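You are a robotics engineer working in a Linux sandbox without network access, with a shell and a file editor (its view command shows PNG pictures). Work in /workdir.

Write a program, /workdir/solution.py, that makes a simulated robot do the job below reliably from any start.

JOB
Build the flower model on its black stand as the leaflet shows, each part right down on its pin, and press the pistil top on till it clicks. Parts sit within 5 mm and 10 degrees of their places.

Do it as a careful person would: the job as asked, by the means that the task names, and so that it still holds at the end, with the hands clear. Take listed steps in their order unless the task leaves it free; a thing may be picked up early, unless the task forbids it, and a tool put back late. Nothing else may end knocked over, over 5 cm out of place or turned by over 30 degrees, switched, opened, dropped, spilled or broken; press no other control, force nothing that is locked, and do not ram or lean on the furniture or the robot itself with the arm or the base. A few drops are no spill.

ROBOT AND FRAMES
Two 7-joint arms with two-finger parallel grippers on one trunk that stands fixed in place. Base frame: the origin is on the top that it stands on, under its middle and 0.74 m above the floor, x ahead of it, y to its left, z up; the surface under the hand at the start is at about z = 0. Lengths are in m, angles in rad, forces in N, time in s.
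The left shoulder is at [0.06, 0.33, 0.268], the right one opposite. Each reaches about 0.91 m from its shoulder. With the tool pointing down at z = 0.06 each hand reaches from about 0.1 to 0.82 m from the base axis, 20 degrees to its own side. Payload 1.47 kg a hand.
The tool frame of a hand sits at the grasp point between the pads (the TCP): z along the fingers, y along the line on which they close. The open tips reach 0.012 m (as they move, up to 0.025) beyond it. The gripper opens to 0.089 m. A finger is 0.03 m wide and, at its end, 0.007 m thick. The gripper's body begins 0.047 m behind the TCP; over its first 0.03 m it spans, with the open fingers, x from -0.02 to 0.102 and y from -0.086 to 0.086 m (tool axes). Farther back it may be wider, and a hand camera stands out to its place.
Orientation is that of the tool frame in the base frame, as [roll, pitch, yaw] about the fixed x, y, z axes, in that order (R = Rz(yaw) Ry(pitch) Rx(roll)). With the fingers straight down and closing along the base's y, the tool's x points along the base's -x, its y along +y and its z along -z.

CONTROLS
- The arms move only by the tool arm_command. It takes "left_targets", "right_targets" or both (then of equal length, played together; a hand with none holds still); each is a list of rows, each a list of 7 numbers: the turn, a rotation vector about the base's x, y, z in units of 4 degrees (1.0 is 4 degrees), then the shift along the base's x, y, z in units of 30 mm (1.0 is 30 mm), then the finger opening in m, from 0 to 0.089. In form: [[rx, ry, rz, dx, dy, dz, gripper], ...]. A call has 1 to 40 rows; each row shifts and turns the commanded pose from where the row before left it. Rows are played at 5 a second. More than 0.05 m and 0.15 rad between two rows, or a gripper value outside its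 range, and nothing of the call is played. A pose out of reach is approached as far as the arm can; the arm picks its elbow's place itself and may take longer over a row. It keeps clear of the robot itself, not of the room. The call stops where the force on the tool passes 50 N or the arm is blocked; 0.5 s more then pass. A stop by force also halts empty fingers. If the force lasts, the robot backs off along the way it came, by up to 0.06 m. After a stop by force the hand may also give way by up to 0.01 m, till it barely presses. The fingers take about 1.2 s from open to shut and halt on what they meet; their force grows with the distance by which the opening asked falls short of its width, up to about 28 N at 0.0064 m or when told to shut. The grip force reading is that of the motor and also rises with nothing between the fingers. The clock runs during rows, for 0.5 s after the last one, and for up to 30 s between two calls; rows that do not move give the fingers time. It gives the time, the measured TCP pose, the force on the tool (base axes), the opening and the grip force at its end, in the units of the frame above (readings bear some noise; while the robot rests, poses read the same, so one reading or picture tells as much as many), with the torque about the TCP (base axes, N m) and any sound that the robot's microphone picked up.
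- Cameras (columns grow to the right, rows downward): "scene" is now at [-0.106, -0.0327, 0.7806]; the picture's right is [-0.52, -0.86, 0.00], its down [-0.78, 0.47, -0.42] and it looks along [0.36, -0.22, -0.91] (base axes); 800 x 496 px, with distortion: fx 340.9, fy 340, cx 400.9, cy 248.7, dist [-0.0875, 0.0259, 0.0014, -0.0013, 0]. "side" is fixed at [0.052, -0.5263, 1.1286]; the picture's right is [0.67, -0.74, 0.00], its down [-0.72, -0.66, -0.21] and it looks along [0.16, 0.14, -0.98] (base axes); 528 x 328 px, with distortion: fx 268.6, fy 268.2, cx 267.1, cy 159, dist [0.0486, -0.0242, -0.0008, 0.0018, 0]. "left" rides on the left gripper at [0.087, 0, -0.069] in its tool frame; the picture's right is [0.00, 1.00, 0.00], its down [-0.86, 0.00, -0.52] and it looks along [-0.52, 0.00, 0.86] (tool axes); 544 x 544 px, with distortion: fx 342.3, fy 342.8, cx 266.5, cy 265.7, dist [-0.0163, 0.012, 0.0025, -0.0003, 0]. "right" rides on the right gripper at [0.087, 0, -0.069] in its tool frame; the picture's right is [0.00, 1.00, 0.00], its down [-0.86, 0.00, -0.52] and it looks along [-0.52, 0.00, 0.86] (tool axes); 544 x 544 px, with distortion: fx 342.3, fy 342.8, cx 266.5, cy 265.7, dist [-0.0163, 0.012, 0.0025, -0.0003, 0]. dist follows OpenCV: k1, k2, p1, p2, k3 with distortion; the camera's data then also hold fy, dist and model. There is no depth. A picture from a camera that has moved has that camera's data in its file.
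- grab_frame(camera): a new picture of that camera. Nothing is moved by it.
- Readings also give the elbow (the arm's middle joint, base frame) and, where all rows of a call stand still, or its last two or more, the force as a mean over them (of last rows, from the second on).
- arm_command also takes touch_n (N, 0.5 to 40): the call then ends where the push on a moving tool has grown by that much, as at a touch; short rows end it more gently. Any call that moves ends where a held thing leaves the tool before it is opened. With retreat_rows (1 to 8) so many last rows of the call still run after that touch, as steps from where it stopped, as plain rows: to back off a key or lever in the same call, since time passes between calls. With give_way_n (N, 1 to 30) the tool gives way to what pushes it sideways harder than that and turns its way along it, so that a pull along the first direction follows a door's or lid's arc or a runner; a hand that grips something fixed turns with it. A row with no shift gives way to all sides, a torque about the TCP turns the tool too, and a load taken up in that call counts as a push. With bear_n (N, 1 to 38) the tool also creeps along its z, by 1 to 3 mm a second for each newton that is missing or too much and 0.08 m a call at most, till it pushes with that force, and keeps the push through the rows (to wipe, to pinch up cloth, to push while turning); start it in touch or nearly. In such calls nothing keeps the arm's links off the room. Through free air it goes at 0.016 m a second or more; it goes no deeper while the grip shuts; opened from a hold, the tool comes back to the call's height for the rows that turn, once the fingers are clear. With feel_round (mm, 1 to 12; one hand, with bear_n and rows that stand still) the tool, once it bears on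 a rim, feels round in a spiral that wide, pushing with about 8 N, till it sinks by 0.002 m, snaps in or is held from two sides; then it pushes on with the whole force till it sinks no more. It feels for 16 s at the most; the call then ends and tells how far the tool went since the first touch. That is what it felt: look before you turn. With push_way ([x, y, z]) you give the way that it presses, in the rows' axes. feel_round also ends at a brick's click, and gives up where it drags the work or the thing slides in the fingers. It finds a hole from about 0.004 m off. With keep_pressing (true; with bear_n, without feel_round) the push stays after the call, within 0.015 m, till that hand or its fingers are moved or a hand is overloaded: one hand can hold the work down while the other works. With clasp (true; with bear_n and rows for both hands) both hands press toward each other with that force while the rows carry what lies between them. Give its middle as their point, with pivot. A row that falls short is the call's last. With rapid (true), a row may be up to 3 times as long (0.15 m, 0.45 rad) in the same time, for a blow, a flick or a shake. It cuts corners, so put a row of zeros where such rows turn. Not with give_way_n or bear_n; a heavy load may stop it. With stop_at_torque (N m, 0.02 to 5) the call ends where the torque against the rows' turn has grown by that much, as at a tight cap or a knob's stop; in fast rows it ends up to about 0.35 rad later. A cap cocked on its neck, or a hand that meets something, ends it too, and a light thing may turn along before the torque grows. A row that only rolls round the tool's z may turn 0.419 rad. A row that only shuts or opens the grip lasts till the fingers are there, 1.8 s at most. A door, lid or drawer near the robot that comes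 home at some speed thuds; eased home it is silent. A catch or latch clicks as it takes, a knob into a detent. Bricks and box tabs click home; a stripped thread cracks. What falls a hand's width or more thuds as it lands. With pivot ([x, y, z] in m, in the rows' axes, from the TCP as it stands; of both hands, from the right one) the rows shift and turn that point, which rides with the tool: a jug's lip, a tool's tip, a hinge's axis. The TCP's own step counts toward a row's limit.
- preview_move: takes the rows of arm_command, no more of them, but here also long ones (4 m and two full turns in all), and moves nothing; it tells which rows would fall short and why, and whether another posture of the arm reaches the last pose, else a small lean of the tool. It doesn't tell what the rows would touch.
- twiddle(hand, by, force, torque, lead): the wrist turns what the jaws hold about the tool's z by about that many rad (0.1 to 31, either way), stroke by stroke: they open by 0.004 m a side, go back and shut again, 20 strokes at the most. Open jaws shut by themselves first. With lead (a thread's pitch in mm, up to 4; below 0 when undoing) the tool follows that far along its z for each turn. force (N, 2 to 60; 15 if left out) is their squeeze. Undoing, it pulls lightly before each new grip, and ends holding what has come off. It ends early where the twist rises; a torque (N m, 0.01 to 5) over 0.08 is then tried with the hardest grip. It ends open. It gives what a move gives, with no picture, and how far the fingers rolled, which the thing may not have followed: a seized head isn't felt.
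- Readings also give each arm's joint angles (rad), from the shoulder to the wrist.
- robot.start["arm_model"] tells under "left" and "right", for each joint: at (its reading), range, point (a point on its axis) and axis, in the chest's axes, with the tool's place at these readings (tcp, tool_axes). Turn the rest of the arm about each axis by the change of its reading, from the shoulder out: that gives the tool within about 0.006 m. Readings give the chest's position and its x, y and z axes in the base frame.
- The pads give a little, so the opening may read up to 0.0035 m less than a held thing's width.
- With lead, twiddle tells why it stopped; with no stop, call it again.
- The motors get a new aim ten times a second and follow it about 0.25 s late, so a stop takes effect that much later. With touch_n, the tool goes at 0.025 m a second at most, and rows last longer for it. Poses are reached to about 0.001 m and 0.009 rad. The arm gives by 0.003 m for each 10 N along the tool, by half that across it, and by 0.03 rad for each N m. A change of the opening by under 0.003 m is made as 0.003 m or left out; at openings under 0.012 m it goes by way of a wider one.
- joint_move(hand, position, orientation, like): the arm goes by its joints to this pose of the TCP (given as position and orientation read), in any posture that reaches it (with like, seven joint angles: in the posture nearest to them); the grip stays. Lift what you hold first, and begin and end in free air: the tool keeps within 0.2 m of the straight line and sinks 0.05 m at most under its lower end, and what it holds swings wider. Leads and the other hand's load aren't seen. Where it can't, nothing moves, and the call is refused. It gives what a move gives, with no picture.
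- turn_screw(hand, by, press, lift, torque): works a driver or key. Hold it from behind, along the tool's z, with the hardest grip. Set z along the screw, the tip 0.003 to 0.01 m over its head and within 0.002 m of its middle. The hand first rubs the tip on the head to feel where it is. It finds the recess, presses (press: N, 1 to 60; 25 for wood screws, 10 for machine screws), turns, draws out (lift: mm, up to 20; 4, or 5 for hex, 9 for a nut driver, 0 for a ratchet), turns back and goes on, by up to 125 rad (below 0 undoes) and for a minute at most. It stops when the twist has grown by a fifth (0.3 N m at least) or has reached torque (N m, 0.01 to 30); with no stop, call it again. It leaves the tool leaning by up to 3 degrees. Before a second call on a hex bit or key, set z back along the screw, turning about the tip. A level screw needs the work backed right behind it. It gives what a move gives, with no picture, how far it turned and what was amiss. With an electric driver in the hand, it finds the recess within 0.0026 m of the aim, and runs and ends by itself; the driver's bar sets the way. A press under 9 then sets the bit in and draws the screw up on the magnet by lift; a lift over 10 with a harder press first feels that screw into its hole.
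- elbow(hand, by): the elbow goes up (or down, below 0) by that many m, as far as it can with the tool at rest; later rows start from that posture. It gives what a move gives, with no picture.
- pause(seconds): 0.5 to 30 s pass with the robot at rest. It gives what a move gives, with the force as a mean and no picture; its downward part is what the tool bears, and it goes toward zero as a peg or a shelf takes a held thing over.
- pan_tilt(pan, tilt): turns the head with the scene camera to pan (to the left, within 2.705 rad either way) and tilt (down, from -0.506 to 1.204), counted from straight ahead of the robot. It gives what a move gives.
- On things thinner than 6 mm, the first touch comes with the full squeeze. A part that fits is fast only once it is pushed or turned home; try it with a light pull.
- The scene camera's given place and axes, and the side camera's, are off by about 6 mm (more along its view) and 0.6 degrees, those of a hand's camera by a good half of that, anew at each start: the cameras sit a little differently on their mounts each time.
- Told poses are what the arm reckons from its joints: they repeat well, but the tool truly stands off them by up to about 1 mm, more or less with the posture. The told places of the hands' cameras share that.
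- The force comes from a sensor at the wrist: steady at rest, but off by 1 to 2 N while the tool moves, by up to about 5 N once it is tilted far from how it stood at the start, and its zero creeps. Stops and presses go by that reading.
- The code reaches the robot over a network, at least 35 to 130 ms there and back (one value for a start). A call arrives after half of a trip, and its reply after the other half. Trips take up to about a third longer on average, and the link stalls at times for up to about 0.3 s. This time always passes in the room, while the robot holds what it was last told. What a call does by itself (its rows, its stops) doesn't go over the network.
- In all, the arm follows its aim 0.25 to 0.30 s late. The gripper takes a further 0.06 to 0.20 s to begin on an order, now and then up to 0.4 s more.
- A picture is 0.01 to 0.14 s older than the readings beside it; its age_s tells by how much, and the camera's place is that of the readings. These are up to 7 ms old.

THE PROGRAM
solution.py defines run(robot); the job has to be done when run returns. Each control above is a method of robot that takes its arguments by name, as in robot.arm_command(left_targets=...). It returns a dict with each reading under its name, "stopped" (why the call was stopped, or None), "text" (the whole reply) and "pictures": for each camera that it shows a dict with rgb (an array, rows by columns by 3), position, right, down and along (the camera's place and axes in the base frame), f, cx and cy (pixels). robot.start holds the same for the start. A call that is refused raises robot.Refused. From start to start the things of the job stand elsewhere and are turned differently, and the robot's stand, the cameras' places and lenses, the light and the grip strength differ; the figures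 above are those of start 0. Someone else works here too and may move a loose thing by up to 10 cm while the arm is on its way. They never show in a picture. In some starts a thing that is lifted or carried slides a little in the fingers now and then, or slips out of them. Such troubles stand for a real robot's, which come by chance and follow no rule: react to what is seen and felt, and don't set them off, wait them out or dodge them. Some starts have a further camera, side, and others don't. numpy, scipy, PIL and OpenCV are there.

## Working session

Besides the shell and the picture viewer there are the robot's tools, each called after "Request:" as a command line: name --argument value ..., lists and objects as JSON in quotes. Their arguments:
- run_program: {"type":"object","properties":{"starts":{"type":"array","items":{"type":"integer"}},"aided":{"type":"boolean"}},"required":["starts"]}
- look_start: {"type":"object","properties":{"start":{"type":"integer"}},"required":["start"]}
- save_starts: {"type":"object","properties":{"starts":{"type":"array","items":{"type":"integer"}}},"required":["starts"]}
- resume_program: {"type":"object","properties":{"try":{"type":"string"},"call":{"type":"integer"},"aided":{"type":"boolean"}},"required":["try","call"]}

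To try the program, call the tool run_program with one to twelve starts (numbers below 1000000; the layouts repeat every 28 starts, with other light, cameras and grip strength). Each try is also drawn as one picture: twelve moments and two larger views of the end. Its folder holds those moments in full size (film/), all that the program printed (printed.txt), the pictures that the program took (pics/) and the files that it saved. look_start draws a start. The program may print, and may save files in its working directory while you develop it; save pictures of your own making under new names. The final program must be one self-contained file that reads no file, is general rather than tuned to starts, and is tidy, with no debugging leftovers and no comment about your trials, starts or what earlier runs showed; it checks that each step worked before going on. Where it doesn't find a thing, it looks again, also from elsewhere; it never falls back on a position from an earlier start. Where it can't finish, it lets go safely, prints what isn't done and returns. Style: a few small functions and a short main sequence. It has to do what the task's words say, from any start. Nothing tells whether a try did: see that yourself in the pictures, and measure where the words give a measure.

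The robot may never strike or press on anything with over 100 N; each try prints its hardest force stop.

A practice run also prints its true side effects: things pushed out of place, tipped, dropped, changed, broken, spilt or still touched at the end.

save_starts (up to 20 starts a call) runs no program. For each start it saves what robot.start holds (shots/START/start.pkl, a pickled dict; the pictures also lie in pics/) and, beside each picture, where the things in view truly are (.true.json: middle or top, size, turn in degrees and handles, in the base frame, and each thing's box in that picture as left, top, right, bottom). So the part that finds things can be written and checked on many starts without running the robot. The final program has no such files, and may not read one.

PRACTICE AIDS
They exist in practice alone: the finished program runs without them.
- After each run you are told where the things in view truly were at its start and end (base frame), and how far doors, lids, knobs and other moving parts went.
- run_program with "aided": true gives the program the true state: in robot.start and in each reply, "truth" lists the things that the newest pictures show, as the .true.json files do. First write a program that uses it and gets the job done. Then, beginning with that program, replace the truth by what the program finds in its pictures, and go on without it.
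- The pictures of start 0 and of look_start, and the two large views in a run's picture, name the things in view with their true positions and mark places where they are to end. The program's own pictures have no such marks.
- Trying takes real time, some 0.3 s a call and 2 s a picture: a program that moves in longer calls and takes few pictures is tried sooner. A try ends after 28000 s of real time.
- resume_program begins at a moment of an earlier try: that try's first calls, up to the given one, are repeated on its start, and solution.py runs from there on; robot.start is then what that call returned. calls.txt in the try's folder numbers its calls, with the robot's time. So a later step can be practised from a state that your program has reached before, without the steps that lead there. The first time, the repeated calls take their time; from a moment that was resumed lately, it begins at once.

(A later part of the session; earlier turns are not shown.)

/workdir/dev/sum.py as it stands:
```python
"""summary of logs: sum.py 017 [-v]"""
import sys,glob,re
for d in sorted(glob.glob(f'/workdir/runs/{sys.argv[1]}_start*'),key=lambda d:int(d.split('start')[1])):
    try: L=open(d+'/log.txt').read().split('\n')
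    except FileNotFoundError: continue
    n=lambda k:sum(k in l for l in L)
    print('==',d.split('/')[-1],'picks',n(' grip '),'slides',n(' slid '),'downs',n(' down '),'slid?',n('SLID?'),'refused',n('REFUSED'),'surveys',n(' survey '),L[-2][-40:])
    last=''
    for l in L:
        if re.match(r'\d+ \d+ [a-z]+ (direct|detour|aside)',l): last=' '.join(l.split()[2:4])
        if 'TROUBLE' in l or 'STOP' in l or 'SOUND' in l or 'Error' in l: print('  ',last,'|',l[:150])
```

```bash
cd /workdir; ls runs | tail -20; wc -l src/*; free -m
```

```text
022_start0
023_start0
024_start0
024_start1
024_start2
024_start3
025_start11
025_start3
026_start1
026_start10
026_start11
026_start12
026_start13
026_start2
026_start4
026_start5
026_start6
026_start7
026_start8
026_start9
   83 src/a_geometry.py
  159 src/b_shapes.py
  227 src/c_vision.py
  259 src/c_wsearch.py
  293 src/d_arm.py
  211 src/e_cell.py
  354 src/f_grasp.py
  343 src/g_hands.py
 1929 total
               total        used        free      shared  buff/cache   available
Mem:            3984         371        3581          13         264        3613
Swap:              0           0           0
```

```bash
cd /workdir; for s in 4 9 10 1; do echo == $s; ls runs/026_start$s; tail -5 runs/026_start$s/printed.txt; tail -5 runs/026_start$s/log.txt | cut -c1-200; done; dmesg 2>/dev/null | tail -5; cat /sys/fs/cgroup/memory.events 2>/dev/null; cat /sys/fs/cgroup/memory.max /sys/fs/cgroup/memory.peak 2>/dev/null
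```

```text
== 4
calls.txt
film
film.png
log.txt
pics
printed.txt
solution.py
start.pkl
views.pkl
67 124   on pin 0.44 [0.1 0.4 1.1][0. 1.2 0.2] leaf 429 v67
71 130   stand 0.47 76 [0. -0. 0.][-0. -0. -0.]
71 130   on pin 0.64 [-0.2 0.2 1.5][-0.3 1.4 0.5] leaf 204 v70
71 130 leaf aside [0.26, -0.5, 0.01] r w5+11 tip[53, -11, 35] lean 34/35 to [0.52, -0.46]
77 173   inspect leaf 2 0.59 moved [ 0.1  0.2 -1.6] tilt 49
== 9
calls.txt
film
film.png
log.txt
pics
printed.txt
solution.py
start.pkl
views.pkl
207 466   BLACKLIST [-0.22, -0.94, 0.96, 2.65, -2.34, -1.29, -0.47]
209 471   DEVIATION [1.0, 0.53, -0.05, 0.13, -0.1, 0.93, -0.59] [-0.11, -1.81, 0.5, 2.64, -2.06, 0.37, -0.31]
213 478   REFUSED joint_move 0.12
213 478   BLACKLIST [-0.2, -0.96, 1.07, 2.71, -2.33, -1.29, -0.55]
213 478 TROUBLE the left arm doesn't take that way
== 10
calls.txt
film
film.png
log.txt
pics
printed.txt
solution.py
start.pkl
views.pkl
23 29   REFUSED joint_move 0.93
42 51 survey [246.  13.1  0.9][-0.  0.1 -4.2] sep79 pet76 pet74 sep74 cor73 sep73 cup72 lea72 sep72 pet72 pet71 sep70 pis64 sta64 sta63 sta63 lea61 sta61 sta60 pet56
== 1
calls.txt
film
film.png
log.txt
pics
printed.txt
solution.py
start.pkl
views.pkl
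640 1274   on pin 0.5 [0.1 -0.7 0.7][-2.1 0.8 -0.7] sepal 452 v635
640 1274   on pin 0.51 [-0.5 -0.1 0.6][-0.2 1.7 -0.4] sepal 483 v635
640 1274   on pin 0.55 [-0.3 0.3 0.7][-0.3 1.5 -1.1] sepal 451 v635
640 1274   on pin 0.47 [-0.3 -0.5 0.8][-1.8 1.3 -0. ] sepal 470 v635
640 1274 survey [317.6 -121.9  0. ][0.  0. -0.8] pet80 pet70 pet68 pet64 pet63 sta54 sta52 sep50 cor50 sta49 sta48 pis46 cup46 sta44
```

```bash
cd /workdir; python dev/sum.py 026 | cut -c1-260 | head -150
```

```text
== 026_start1 picks 12 slides 6 downs 4 slid? 0 refused 6 surveys 6 ep50 cor50 sta49 sta48 pis46 cup46 sta44
   sepal direct | 187 395 TROUBLE a sepal didn't come along
   sepal direct | 248 514   SOUND thud
   sepal direct | 253 519 TROUBLE a sepal has slipped out
   petal aside | 430 868 TROUBLE a petal is no longer where it was
   petal aside | 508 1026 TROUBLE a petal is no longer where it was
   petal aside | 551 1082 TROUBLE no way to take a sepal
   petal aside | 595 1178 TROUBLE no way to take a sepal
== 026_start2 picks 27 slides 20 downs 5 slid? 3 refused 15 surveys 1 942 1963 END real 4365 cpu 458
   leaf aside | 131 279   STOP arm_command stopped in row 12 (right hand): the held thing left the tool; the commanded pose is now the measured one
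   leaf aside | 135 284 TROUBLE a leaf didn't come along
   pistil direct | 477 988 TROUBLE something is in the way to a pistil
   pistil direct | 488 1010 TROUBLE something is in the way to a pistil
   pistil direct | 530 1102   SOUND snap
   stamen direct | 634 1273   STOP arm_command stopped in row 7 (right hand): the held thing left the tool; the commanded pose is now the measured one
   stamen direct | 638 1279 TROUBLE a stamen didn't come along
   petal detour | 861 1737 TROUBLE no free way for the right arm
== 026_start4 picks 1 slides 1 downs 0 slid? 0 refused 0 surveys 1 af 2 0.59 moved [ 0.1  0.2 -1.6] tilt 49
== 026_start5 picks 23 slides 20 downs 2 slid? 7 refused 13 surveys 3 1090 2126 END real 4590 cpu 465
   pistil direct | 399 762   SOUND snap
   petal direct | 600 1126   STOP arm_command stopped in row 13 (right hand): the held thing left the tool; the commanded pose is now the measured one
   petal direct | 604 1132 TROUBLE a petal didn't come along
   petal direct | 614 1153 TROUBLE a petal is no longer where it was
   petal direct | 780 1486 TROUBLE the fingers met something at a petal
   petal direct | 799 1531 TROUBLE the fingers met something at a petal
   petal direct | 816 1569 TROUBLE the fingers met something at a petal
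   petal direct | 836 1618 TROUBLE the fingers met something at a petal
   petal direct | 863 1663 TROUBLE the fingers met something at a petal
   petal direct | 882 1706 TROUBLE the fingers met something at a petal
   petal direct | 901 1747 TROUBLE the fingers met something at a petal
   petal direct | 921 1792 TROUBLE the fingers met something at a petal
   petal direct | 921 1792 TROUBLE no way to take a petal
   petal direct | 1000 1935 TROUBLE the left arm doesn't take that way
== 026_start6 picks 27 slides 21 downs 6 slid? 5 refused 12 surveys 2 933 1784 END real 3786 cpu 320
   leaf detour | 124 243   SOUND thud
   leaf detour | 124 243   STOP joint_move stopped (right hand): the held thing left the tool; the commanded pose is now the measured one
   leaf detour | 124 243 TROUBLE the right arm was stopped on its way
   leaf detour | 126 245 TROUBLE a leaf has slipped out
   pistil direct | 576 1130   SOUND snap
== 026_start7 picks 20 slides 24 downs 0 slid? 6 refused 8 surveys 1 728 1345 END real 2980 cpu 207
   pistil direct | 387 725   SOUND snap
== 026_start8 picks 27 slides 25 downs 7 slid? 4 refused 11 surveys 3 1081 2285 END real 4888 cpu 615
   sepal direct | 475 1012 TROUBLE no way to take a cup
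   sepal direct | 523 1087 TROUBLE no way to take a cup
   pistil direct | 716 1566   SOUND snap
== 026_start9 picks 5 slides 1 downs 4 slid? 2 refused 11 surveys 1 OUBLE the left arm doesn't take that way
   leaf direct | 213 478 TROUBLE the left arm doesn't take that way
== 026_start10 picks 0 slides 0 downs 0 slid? 0 refused 1 surveys 1 ta64 sta63 sta63 lea61 sta61 sta60 pet56
== 026_start11 picks 11 slides 10 downs 4 slid? 0 refused 1 surveys 20 1286 2767 END real 5552 cpu 1142
   sepal direct | 257 491 TROUBLE a sepal has slipped out
   petal aside | 405 800 TROUBLE a petal is no longer where it was
   petal aside | 452 873 TROUBLE no way to take a sepal
   petal aside | 530 1054 TROUBLE no way to take a sepal
   petal aside | 574 1134 TROUBLE no way to take a sepal
   sepal aside | 634 1295 TROUBLE no way to take a sepal
   sepal aside | 680 1378 TROUBLE no way to take a sepal
   sepal aside | 724 1479 TROUBLE no way to take a sepal
   sepal aside | 769 1575 TROUBLE no way to take a sepal
   sepal aside | 814 1672 TROUBLE no way to take a sepal
   sepal aside | 858 1767 TROUBLE no way to take a sepal
   sepal aside | 910 1906 TROUBLE no way to take a sepal
   sepal aside | 956 1994 TROUBLE no way to take a sepal
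   sepal aside | 1000 2094 TROUBLE no way to take a sepal
   sepal aside | 1045 2192 TROUBLE no way to take a sepal
   sepal aside | 1090 2288 TROUBLE no way to take a sepal
   sepal aside | 1134 2390 TROUBLE no way to take a sepal
   sepal aside | 1194 2549 TROUBLE no way to take a sepal
   sepal aside | 1240 2634 TROUBLE no way to take a sepal
   sepal aside | 1284 2731 TROUBLE no way to take a sepal
== 026_start12 picks 20 slides 14 downs 3 slid? 0 refused 9 surveys 20 1585 3174 END real 5976 cpu 1128
   leaf direct | 116 232   SOUND thud
   leaf direct | 121 238 TROUBLE a leaf has slipped out
   sepal direct | 382 718   SOUND thud, thud
   sepal direct | 387 723 TROUBLE a sepal has slipped out
   pistil direct | 626 1180   SOUND snap
   stamen direct | 682 1276   SOUND thud
   stamen direct | 687 1280 TROUBLE a stamen has slipped out
   stamen direct | 823 1532 TROUBLE no way to take a stamen
   stamen direct | 869 1609 TROUBLE no way to take a stamen
   stamen direct | 914 1708 TROUBLE no way to take a stamen
   stamen direct | 963 1804 TROUBLE no way to take a stamen
   stamen direct | 1009 1907 TROUBLE no way to take a stamen
   stamen direct | 1054 2005 TROUBLE no way to take a stamen
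   stamen direct | 1102 2101 TROUBLE no way to take a stamen
   stamen direct | 1146 2198 TROUBLE no way to take a stamen
   stamen direct | 1192 2298 TROUBLE no way to take a stamen
   stamen direct | 1240 2396 TROUBLE no way to take a stamen
   stamen direct | 1287 2500 TROUBLE no way to take a stamen
   stamen direct | 1332 2597 TROUBLE no way to take a stamen
   stamen direct | 1380 2695 TROUBLE no way to take a stamen
   stamen direct | 1426 2794 TROUBLE no way to take a stamen
   stamen direct | 1488 2955 TROUBLE no way to take a stamen
   stamen direct | 1536 3038 TROUBLE no way to take a stamen
   stamen direct | 1583 3141 TROUBLE no way to take a stamen
== 026_start13 picks 24 slides 7 downs 15 slid? 3 refused 49 surveys 12 1393 2827 END real 5654 cpu 834
   sepal direct | 136 261   SOUND thud
   sepal direct | 141 266 TROUBLE a sepal has slipped out
   sepal direct | 356 689 TROUBLE the left arm doesn't take that way
   sepal direct | 358 691 TROUBLE no free way for the left arm
   sepal direct | 360 723 TROUBLE no free way for the left arm
   sepal direct | 362 755 TROUBLE no free way for the left arm
   sepal direct | 404 898 TROUBLE the sepal can't get there as it is held
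   sepal direct | 441 977 TROUBLE the sepal can't get there as it is held
   sepal direct | 483 1070 TROUBLE the sepal can't get there as it is held
   sepal direct | 545 1207 TROUBLE the left arm doesn't take that way
   stamen aside | 852 1811 TROUBLE no way to take a sepal
   cup direct | 983 2079 TROUBLE a cup has slipped out
   cup direct | 1029 2141 TROUBLE a cup is missing
   cup direct | 1074 2225 TROUBLE a cup is missing
   cup direct | 1119 2313 TROUBLE a cup is missing
   cup direct | 1165 2390 TROUBLE a cup is missing
   cup direct | 1210 2477 TROUBLE a cup is missing
   cup direct | 1255 2560 TROUBLE a cup is missing
   cup direct | 1301 2636 TROUBLE a cup is missing
   cup direct | 1346 2720 TROUBLE a cup is missing
   cup direct | 1391 2807 TROUBLE a cup is missing
```

```bash
cd /workdir; cat src/g_hands.py
```

```text
# ---------------------------------------------------------------- handling

PIN_HEIGHTS = {"leaf": 0.017, "sepal": 0.017, "cup": 0.037, "core": 0.034, "pistil": 0.020, "stamen": 0.013, "petal": 0.017}
SLIDE = np.array([0.004, 0.001, 0.004, 0.06, 0.2, 0.12])
TOUCH = 6


def pinched(view, shape, T):
    """Tells whether a shape at T fills the gap between the pads."""
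    x, y, z = apply(inv(view.tool @ shift(z=tip_reach(view.opening))) @ T, shape.points).T
    y = y[(np.abs(x) < 0.016) & (z < 0.001) & (z > -0.038)]
    return len(y) > 0 and max(abs(y.max() - view.opening / 2), abs(y.min() + view.opening / 2)) < 0.0035


def look_at_hand(cell, arm):
    """Notes from a picture how the held part sits in the fingers. Gives the picture, and whether it has slid."""
    view, part, shape = arm.picture(), arm.part, arm.part.shape
    if view.opening < 0.001:
        arm.part = None
        raise Lost(f"a {part.kind} has slipped out")
    part.T = T = view.tool @ inv(arm.grasp.T)
    sight, pads = Sight([view], cell.around(part, 0.05)), view.tool @ shift(z=tip_reach(view.opening) - 0.006)

    def slide(T1):
        return norm(untwist(inv(pads) @ T1 @ inv(T) @ pads) / SLIDE[[0, 0, 0, 4, 4, 4]])

    x, _, z = (inv(pads) @ view.T)[:3, 3]
    firm = (0.002, 0.001, 0.002 if part.kind in BLADED else 0.00002, 0.03, 0.03 if shape.radius < 0.025 else 0.1, 0.03)
    part.T = sight.fit(shape, T, (6, 4, 2, 1.5), firm, pads @ turn("y", np.arctan2(x, z)))
    support = sight.support(shape, part.T)
    log("  held", round(support, 2), fmt(inv(T) @ part.T), "open", round(view.opening / MM, 1), view.name)  #D
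    for scale, enough in ((1, 0.45 if slide(part.T) < 0.6 else 1), (2.5, 0.36)):
        if support < enough:
            fits = [sight.fit(shape, pads @ twist(step) @ inv(pads) @ T, (14, 9, 6, 4, 2, 1.5), (0.004,) * 3 + (0.12, 0.2, 0.12), pads)
                    for step in np.random.default_rng(0).normal(0, SLIDE * (scale, 1, scale, 1, scale, 1), (150, 6))]
            rated = [(sight.support(shape, fit), fit) for fit in fits if pinched(view, shape, fit)]
            if rated: log("  SLID?", round(max(r[0] for r in rated), 2), fmt(inv(T) @ max(rated, key=lambda r: r[0])[1]), len(rated))  #D
            _, part.T = max([(max(0.33, support + 0.08), part.T)] + rated, key=lambda each: each[0])
            support = sight.support(shape, part.T)
    arm.grasp, part.worth = Grasp(inv(part.T) @ view.tool, view.opening + 0.0007), support
    return view, slide(part.T) > 0.8


def reach_for(cell, part, plan, views):
    """Brings the open fingers from free air around a part, their way corrected by a last picture."""
    arm = plan.arm
    if not arm.move(plan.source @ plan.grasp.T @ shift(z=-BACK), touch_n=TOUCH):
        raise Trouble(f"something is in the way to a {part.kind}")
    view, near = arm.picture(), cell.around(part, 0.06)
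    part.T = Sight(views + [view], near).fit(part.shape, plan.source, (3, 2, 1.5), NEARLY)
    sight = Sight([view], near)
    log("  before", round(sight.support(part.shape, sight.fit(part.shape, part.T, (3, 2), NEARLY)), 2), round(colour_share(part, sight), 2), fmt(inv(plan.source) @ part.T), view.name)  #D
    if sight.support(part.shape, sight.fit(part.shape, part.T, (3, 2), NEARLY)) < 0.25 and colour_share(part, sight) < 0.5:
        raise Trouble(f"a {part.kind} has been moved")
    tool = part.T @ plan.grasp.T
    if not (arm.move(tool @ shift(z=-0.6 * BACK), touch_n=TOUCH) and arm.move(tool, stride=0.003, touch_n=TOUCH)):
        raise Trouble(f"the fingers met something at a {part.kind}")


def take(cell, part, plan, views):
    """Picks a part up and lifts it into free air."""
    arm, grasp, opening = plan.arm, plan.grasp, min(plan.grasp.width + plan.play, WIDE)
    cell.park(arm.other)
    arm.travel(plan.posture, cell.room())
    arm.grip(opening)
    gate = arm.aim
    try:
        reach_for(cell, part, plan, views)
        arm.grip(0)
        log("  grip", round(grasp.width / MM, 1), state(arm))  #D
        if not max(grasp.width - 0.005, 0.001) < arm.opening < grasp.width + 0.003:
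            raise Trouble(f"the fingers missed a {part.kind}")
        if not arm.move(plan.lift @ arm.aim, stride=0.004, touch_n=2 * TOUCH):
            if arm.holds():
                arm.move(part.T @ grasp.T, touch_n=TOUCH)
            raise Trouble(f"a {part.kind} didn't come along")
    except Trouble:
        cell.mishaps.append((arm, plan.source @ grasp.T))
        arm.grip(opening)
        arm.move(inv(plan.out) @ gate, touch_n=2 * TOUCH)
        arm.move(gate)
        raise
    cell.things.remove(part)
    arm.part, arm.grasp = part, grasp
    arm.move(plan.out @ arm.aim)
    look_at_hand(cell, arm)


def carry(cell, arm, targets):
    """Brings the held part over the best of a planner's `targets`. Gives that target and the step back out."""
    for _ in range(5):
        planner = Planner(cell, arm.part)
        found = planner.ending(arm, targets(planner))
        if found is None:
            break
        end, posture, out = found
        arm.travel(posture, planner.room)
        view, slid = look_at_hand(cell, arm)
        if cell.stand_in([view], arm.part) is None:
            cell.follow_stand(arm)
        elif not slid:
            return end, out
    raise Trouble(f"the {arm.part.kind} can't get there as it is held")


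def let_go(cell, arm):
    """Opens the fingers a little and draws them back."""
    cell.things.append(arm.part)
    arm.part = None
    arm.grip(min(arm.grasp.width + SNUG, WIDE))
    arm.move(arm.aim @ shift(z=-BACK), stride=0.004, touch_n=2 * TOUCH)


def set_down(cell, arm, wished=()):
    """Lays the held part on a free spot of the table."""
    part = arm.part
    roll, pitch, _ = Rotation.from_matrix(part.T[:3, :3]).as_euler("xyz", degrees=True)
    rests = RESTS[part.kind] + [(roll, pitch, 6)]
    end, out = carry(cell, arm, lambda planner: [(T, -9) for T in wished] + planner.on_table(rests))
    if arm.move(shift(z=0.008) @ end @ arm.grasp.T, touch_n=TOUCH):
        arm.move(shift(z=-0.001) @ end @ arm.grasp.T, stride=0.0007, touch_n=3)
    part.T = arm.tool @ inv(arm.grasp.T)
    log("  down", fmt(inv(end) @ part.T), state(arm))  #D
    let_go(cell, arm)
    arm.move(out @ arm.aim)


def lower(arm, tool, pin):
    """Lowers a held part onto a pin of some height till it meets something. Gives how far short of `tool` it ends."""
    def short():
        return (arm.tool - tool)[2, 3]

    if arm.move(shift(z=pin + 0.003) @ tool, stride=0.003, touch_n=TOUCH):
        if not arm.move(shift(z=pin - 0.006) @ tool, stride=0.0007, touch_n=3.5):
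            log("  caught", round(short() / MM, 1))  #D
            arm.feel(short() - pin + 0.007, touch_n=4 if arm.part.kind in BLADED else 7, give_way_n=1.5)
        if short() > pin - 0.005 and arm.part.kind in ("cup", "core"):
            log("  feels", round(short() / MM, 1))  #D
            arm.feel(0, bear_n=6, feel_round=5, push_way=[0, 0, -1])
        for height, stride, force in ((0.003, 0.0015, 8), (-0.002, 0.0007, 5)):
            if height < short() < pin - 0.004:
                arm.move(shift(z=height - (arm.aim - tool)[2, 3]) @ arm.aim, stride=stride, touch_n=force)
    log("  slid", round(short() / MM, 1), "off", (arm.tool - tool)[:2, 3] / MM, state(arm))  #D
    return short()


def height_in(cell, view, part, seat):
    """How far above a seat one picture shows a part."""
    return cell.height_on_pin([view], part, cell.seat_in([view], seat, part))


def slide_on(cell, arm, end):
    """Slides the held part down its pin to `end` on the stand. If it catches, tries around where it went deepest."""
    part, pin, planner = arm.part, PIN_HEIGHTS[arm.part.kind], Planner(cell, arm.part)
    offsets, best = [(0, 0), *product(np.arange(-3, 4) * 0.002, np.arange(-2, 3) * 0.0018)], (np.inf, (0, 0))
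    for _ in range(12):
        if not arm.move(shift(z=pin + 0.009) @ cell.stand.T @ end @ arm.grasp.T, touch_n=2 * TOUCH) and arm.holds():
            raise Trouble(f"something is in the way of the {part.kind}")
        view, slid = look_at_hand(cell, arm)
        place = cell.seat_in([view], end, part)
        if part.worth < 0.25 or slid and np.isinf(planner.hand_cost(place, arm.grasp, SNUG, 8)):
            break
        if not slid:
            offset = offsets.pop(norm(np.subtract(offsets, best[1]) * (0.6, 1)).argmin())
            way = unit((place - view.T)[:3, 3] * (1, 1, 0))
            log("  try", np.array(offset) / MM)  #D
            short = lower(arm, pose(p=offset @ np.array([way, np.cross((0, 0, 1), way)])) @ place @ arm.grasp.T, pin)
            best, part.T = min(best, (max(short, pin - 0.006) + norm(offset), offset)), arm.tool @ inv(arm.grasp.T)
            if short < 0.005 and not height_in(cell, arm.picture(), part, end) > 0.007:
                return
    raise Trouble(f"the {part.kind} doesn't go onto its pin")


def press(cell, part, forces):
    """Presses a part down its pin with shut fingers, harder and harder till it clicks. Tells whether it did."""
    way = Planner(cell, part).pressing()
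    if way is None:
        log("  no way to press")  #D
        return False
    arm, posture, out, tool = way
    cell.park(arm.other)
    arm.travel(posture, cell.room())
    arm.grip(0)
    tool, clicked = cell.seat_in([arm.picture()], inv(cell.stand.T) @ tool, part), False
    arm.move(tool @ shift(z=-BACK), touch_n=TOUCH)
    for force in forces:
        if not clicked and arm.move(shift(z=0.009) @ tool, touch_n=TOUCH):
            arm.move(shift(z=-0.005 - 0.0004 * force) @ tool, stride=0.0006, touch_n=force)
            clicked = any(sound in arm.readings["text"] for sound in ("snap", "click"))
    height = (arm.tool - tool)[2, 3]
    log("  press", arm.hand, round(height / MM, 1), state(arm), "lean", round(180 - tiltof(tool)))  #D
    arm.move(tool @ shift(z=-BACK))
    arm.move(out @ arm.aim)
    part.raised = max(0, height - 0.001)
    if height < -0.006:
        raise Lost(f"the {part.kind} isn't on its pin")
    return clicked


def insert(cell, arm):
    """Sets the held part on a free pin and sees that it is right down. If it doesn't go on, it is still held."""
    part = arm.part
    end, out = carry(cell, arm, Planner.on_seats)
    gate, end = arm.aim, inv(cell.stand.T) @ end
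    log("  to", part.kind, (end[:2, 3] / MM).round(), "lean", round(180 - tiltof(gate)))  #D
    try:
        slide_on(cell, arm, end)
    except Trouble:
        cell.mishaps.append((arm, cell.stand.T @ end @ arm.grasp.T))
        arm.move(shift(z=max(0, gate[2, 3] - out[2, 3] - arm.aim[2, 3])) @ arm.aim, touch_n=2 * TOUCH)
        arm.move(gate)
        raise
    part.T, part.seat = cell.stand.T @ end, min(cell.free_seats(part.kind), key=lambda seat: norm((seat - end)[:3, 3]))
    let_go(cell, arm)
    views = chain([arm.picture()], islice(cell.looks(arm, part), 3))
    arm.move(out @ arm.aim)
    part.raised = next(filter(np.isfinite, (height_in(cell, view, part, end) for view in views)), None)
    if part.raised is None:
        part.seat, part.raised = None, 0.0
        raise Lost(f"the {part.kind} hasn't stayed on its pin")


# ---------------------------------------------------------------- the job

def settle(cell):
    """Presses the pistil top on till it clicks, and presses down any other part that stands too high.

    One that stays too high counts as loose again."""
    for part in cell.seated():
        if part.kind == "pistil" and not part.clicked and len(cell.free_seats("stamen")) == len(SEATS["stamen"]):
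            part.clicked = press(cell, part, [20, 34]) or press(cell, part, [34])
        elif part.raised > 0.0036:
            press(cell, part, [TOUCH])
        if part.raised > 0.005:
            part.T, part.seat = shift(z=part.raised) @ part.T, None
        part.raised = 0.0


def relocate(cell, part, how):
    """Takes a part where `how`, one of the planner's methods, leads it. Tells whether there was a way."""
    plan = how(Planner(cell, part))
    if plan is None:
        return False
    log(part.kind, how.__name__, part.centre.round(2).tolist(), describe(plan))  #D
    part.tries += 1
    views = cell.inspect(plan.arm, part)
    plan = how(Planner(cell, part))
    if plan is None:
        return False
    log("  plan", describe(plan))  #D
    take(cell, part, plan, views)
    if how in (Planner.direct, Planner.sideways):
        insert(cell, plan.arm)
    else:
        set_down(cell, plan.arm, [plan.end])
        if how is not Planner.detour:
            cell.inspect(plan.arm, part)
    return True


def make_room(cell, kind):
    """Moves aside the loose parts that the next parts on the stand would cover or shut in."""
    ghosts = cell.flower([kind])
    outline = cKDTree(np.vstack([ghost.points[:, :2] for ghost in ghosts]))
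    for part in cell.loose():
        gap = outline.query(part.points[:, :2])[0].min()
        if part.tries < 3 and (gap < 0.005 or gap < 0.07 and not Planner(cell, part, ghosts).aside()):
            any(relocate(cell, part, how) for how in (Planner.aside, Planner.pull_out))


def advance(cell, kind):
    """Makes one move toward seating a part of a kind."""
    parts = sorted(cell.loose([kind]), key=lambda part: (part.tries // 2, norm(part.centre - cell.stand.centre)))
    if not parts:
        raise Lost(f"a {kind} is missing")
    neighbours = [other for part in parts + cell.flower([kind]) for other in cell.around(part, 0.07) if other.loose]
    moves = [(part, how) for how in (Planner.direct, Planner.detour, Planner.sideways) for part in parts if part.tries < 9]
    moves += [(part, Planner.aside) for part in parts + neighbours if part.tries < 4]
    moves += [(part, how) for how in (Planner.pull_out, Planner.squeeze) for part in parts if part.tries < 8]
    if not any(relocate(cell, part, how) for part, how in moves):
        raise Lost(f"no way to take a {kind}")


def build(cell):
    """Does the leaflet's steps in their order, as far as they are still to be done, and checks the whole."""
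    settle(cell)
    for kind in SEATS:
        if cell.free_seats(kind):
            make_room(cell, kind)
        while cell.free_seats(kind):
            advance(cell, kind)
            settle(cell)
    cell.audit()
    settle(cell)
    if any(map(cell.free_seats, SEATS)):
        raise Lost("a part is no longer on its pin")


def recover(cell, lost):
    """Empties the hands and, if things are not where they were, looks for them anew."""
    for arm in cell.arms:
        if arm.part:
            arm.holds()
            look_at_hand(cell, arm)
            if lost:
                cell.follow_stand(arm)
            set_down(cell, arm)
    if lost:
        cell.survey()


def finish(cell):
    """Takes the hands out of the way and tells what isn't done."""
    for arm in cell.arms:
        if arm.part:
            arm.move(shift(z=-0.4) @ arm.aim, stride=0.005, touch_n=3)
            let_go(cell, arm)
            arm.move(shift(z=0.1) @ arm.aim)
        with suppress(Trouble):
            cell.park(arm)
            arm.grip(WIDE)
    for kind in SEATS:
        if cell.free_seats(kind):
            print(f"Not done: {len(cell.free_seats(kind))} of the {kind} parts.")
    if not any(part.clicked for part in cell.seated()):
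        print("Not done: the pistil top hasn't clicked.")


def run(robot):
    cell, lost = Cell(robot), True
    for _ in range(20):
        try:
            recover(cell, lost)
            lost = False
            build(cell)
            log("COMPLETE")  #D
            break
        except Trouble as trouble:
            log("TROUBLE", trouble)  #D
            lost = lost or isinstance(trouble, Lost)
    finish(cell)
```

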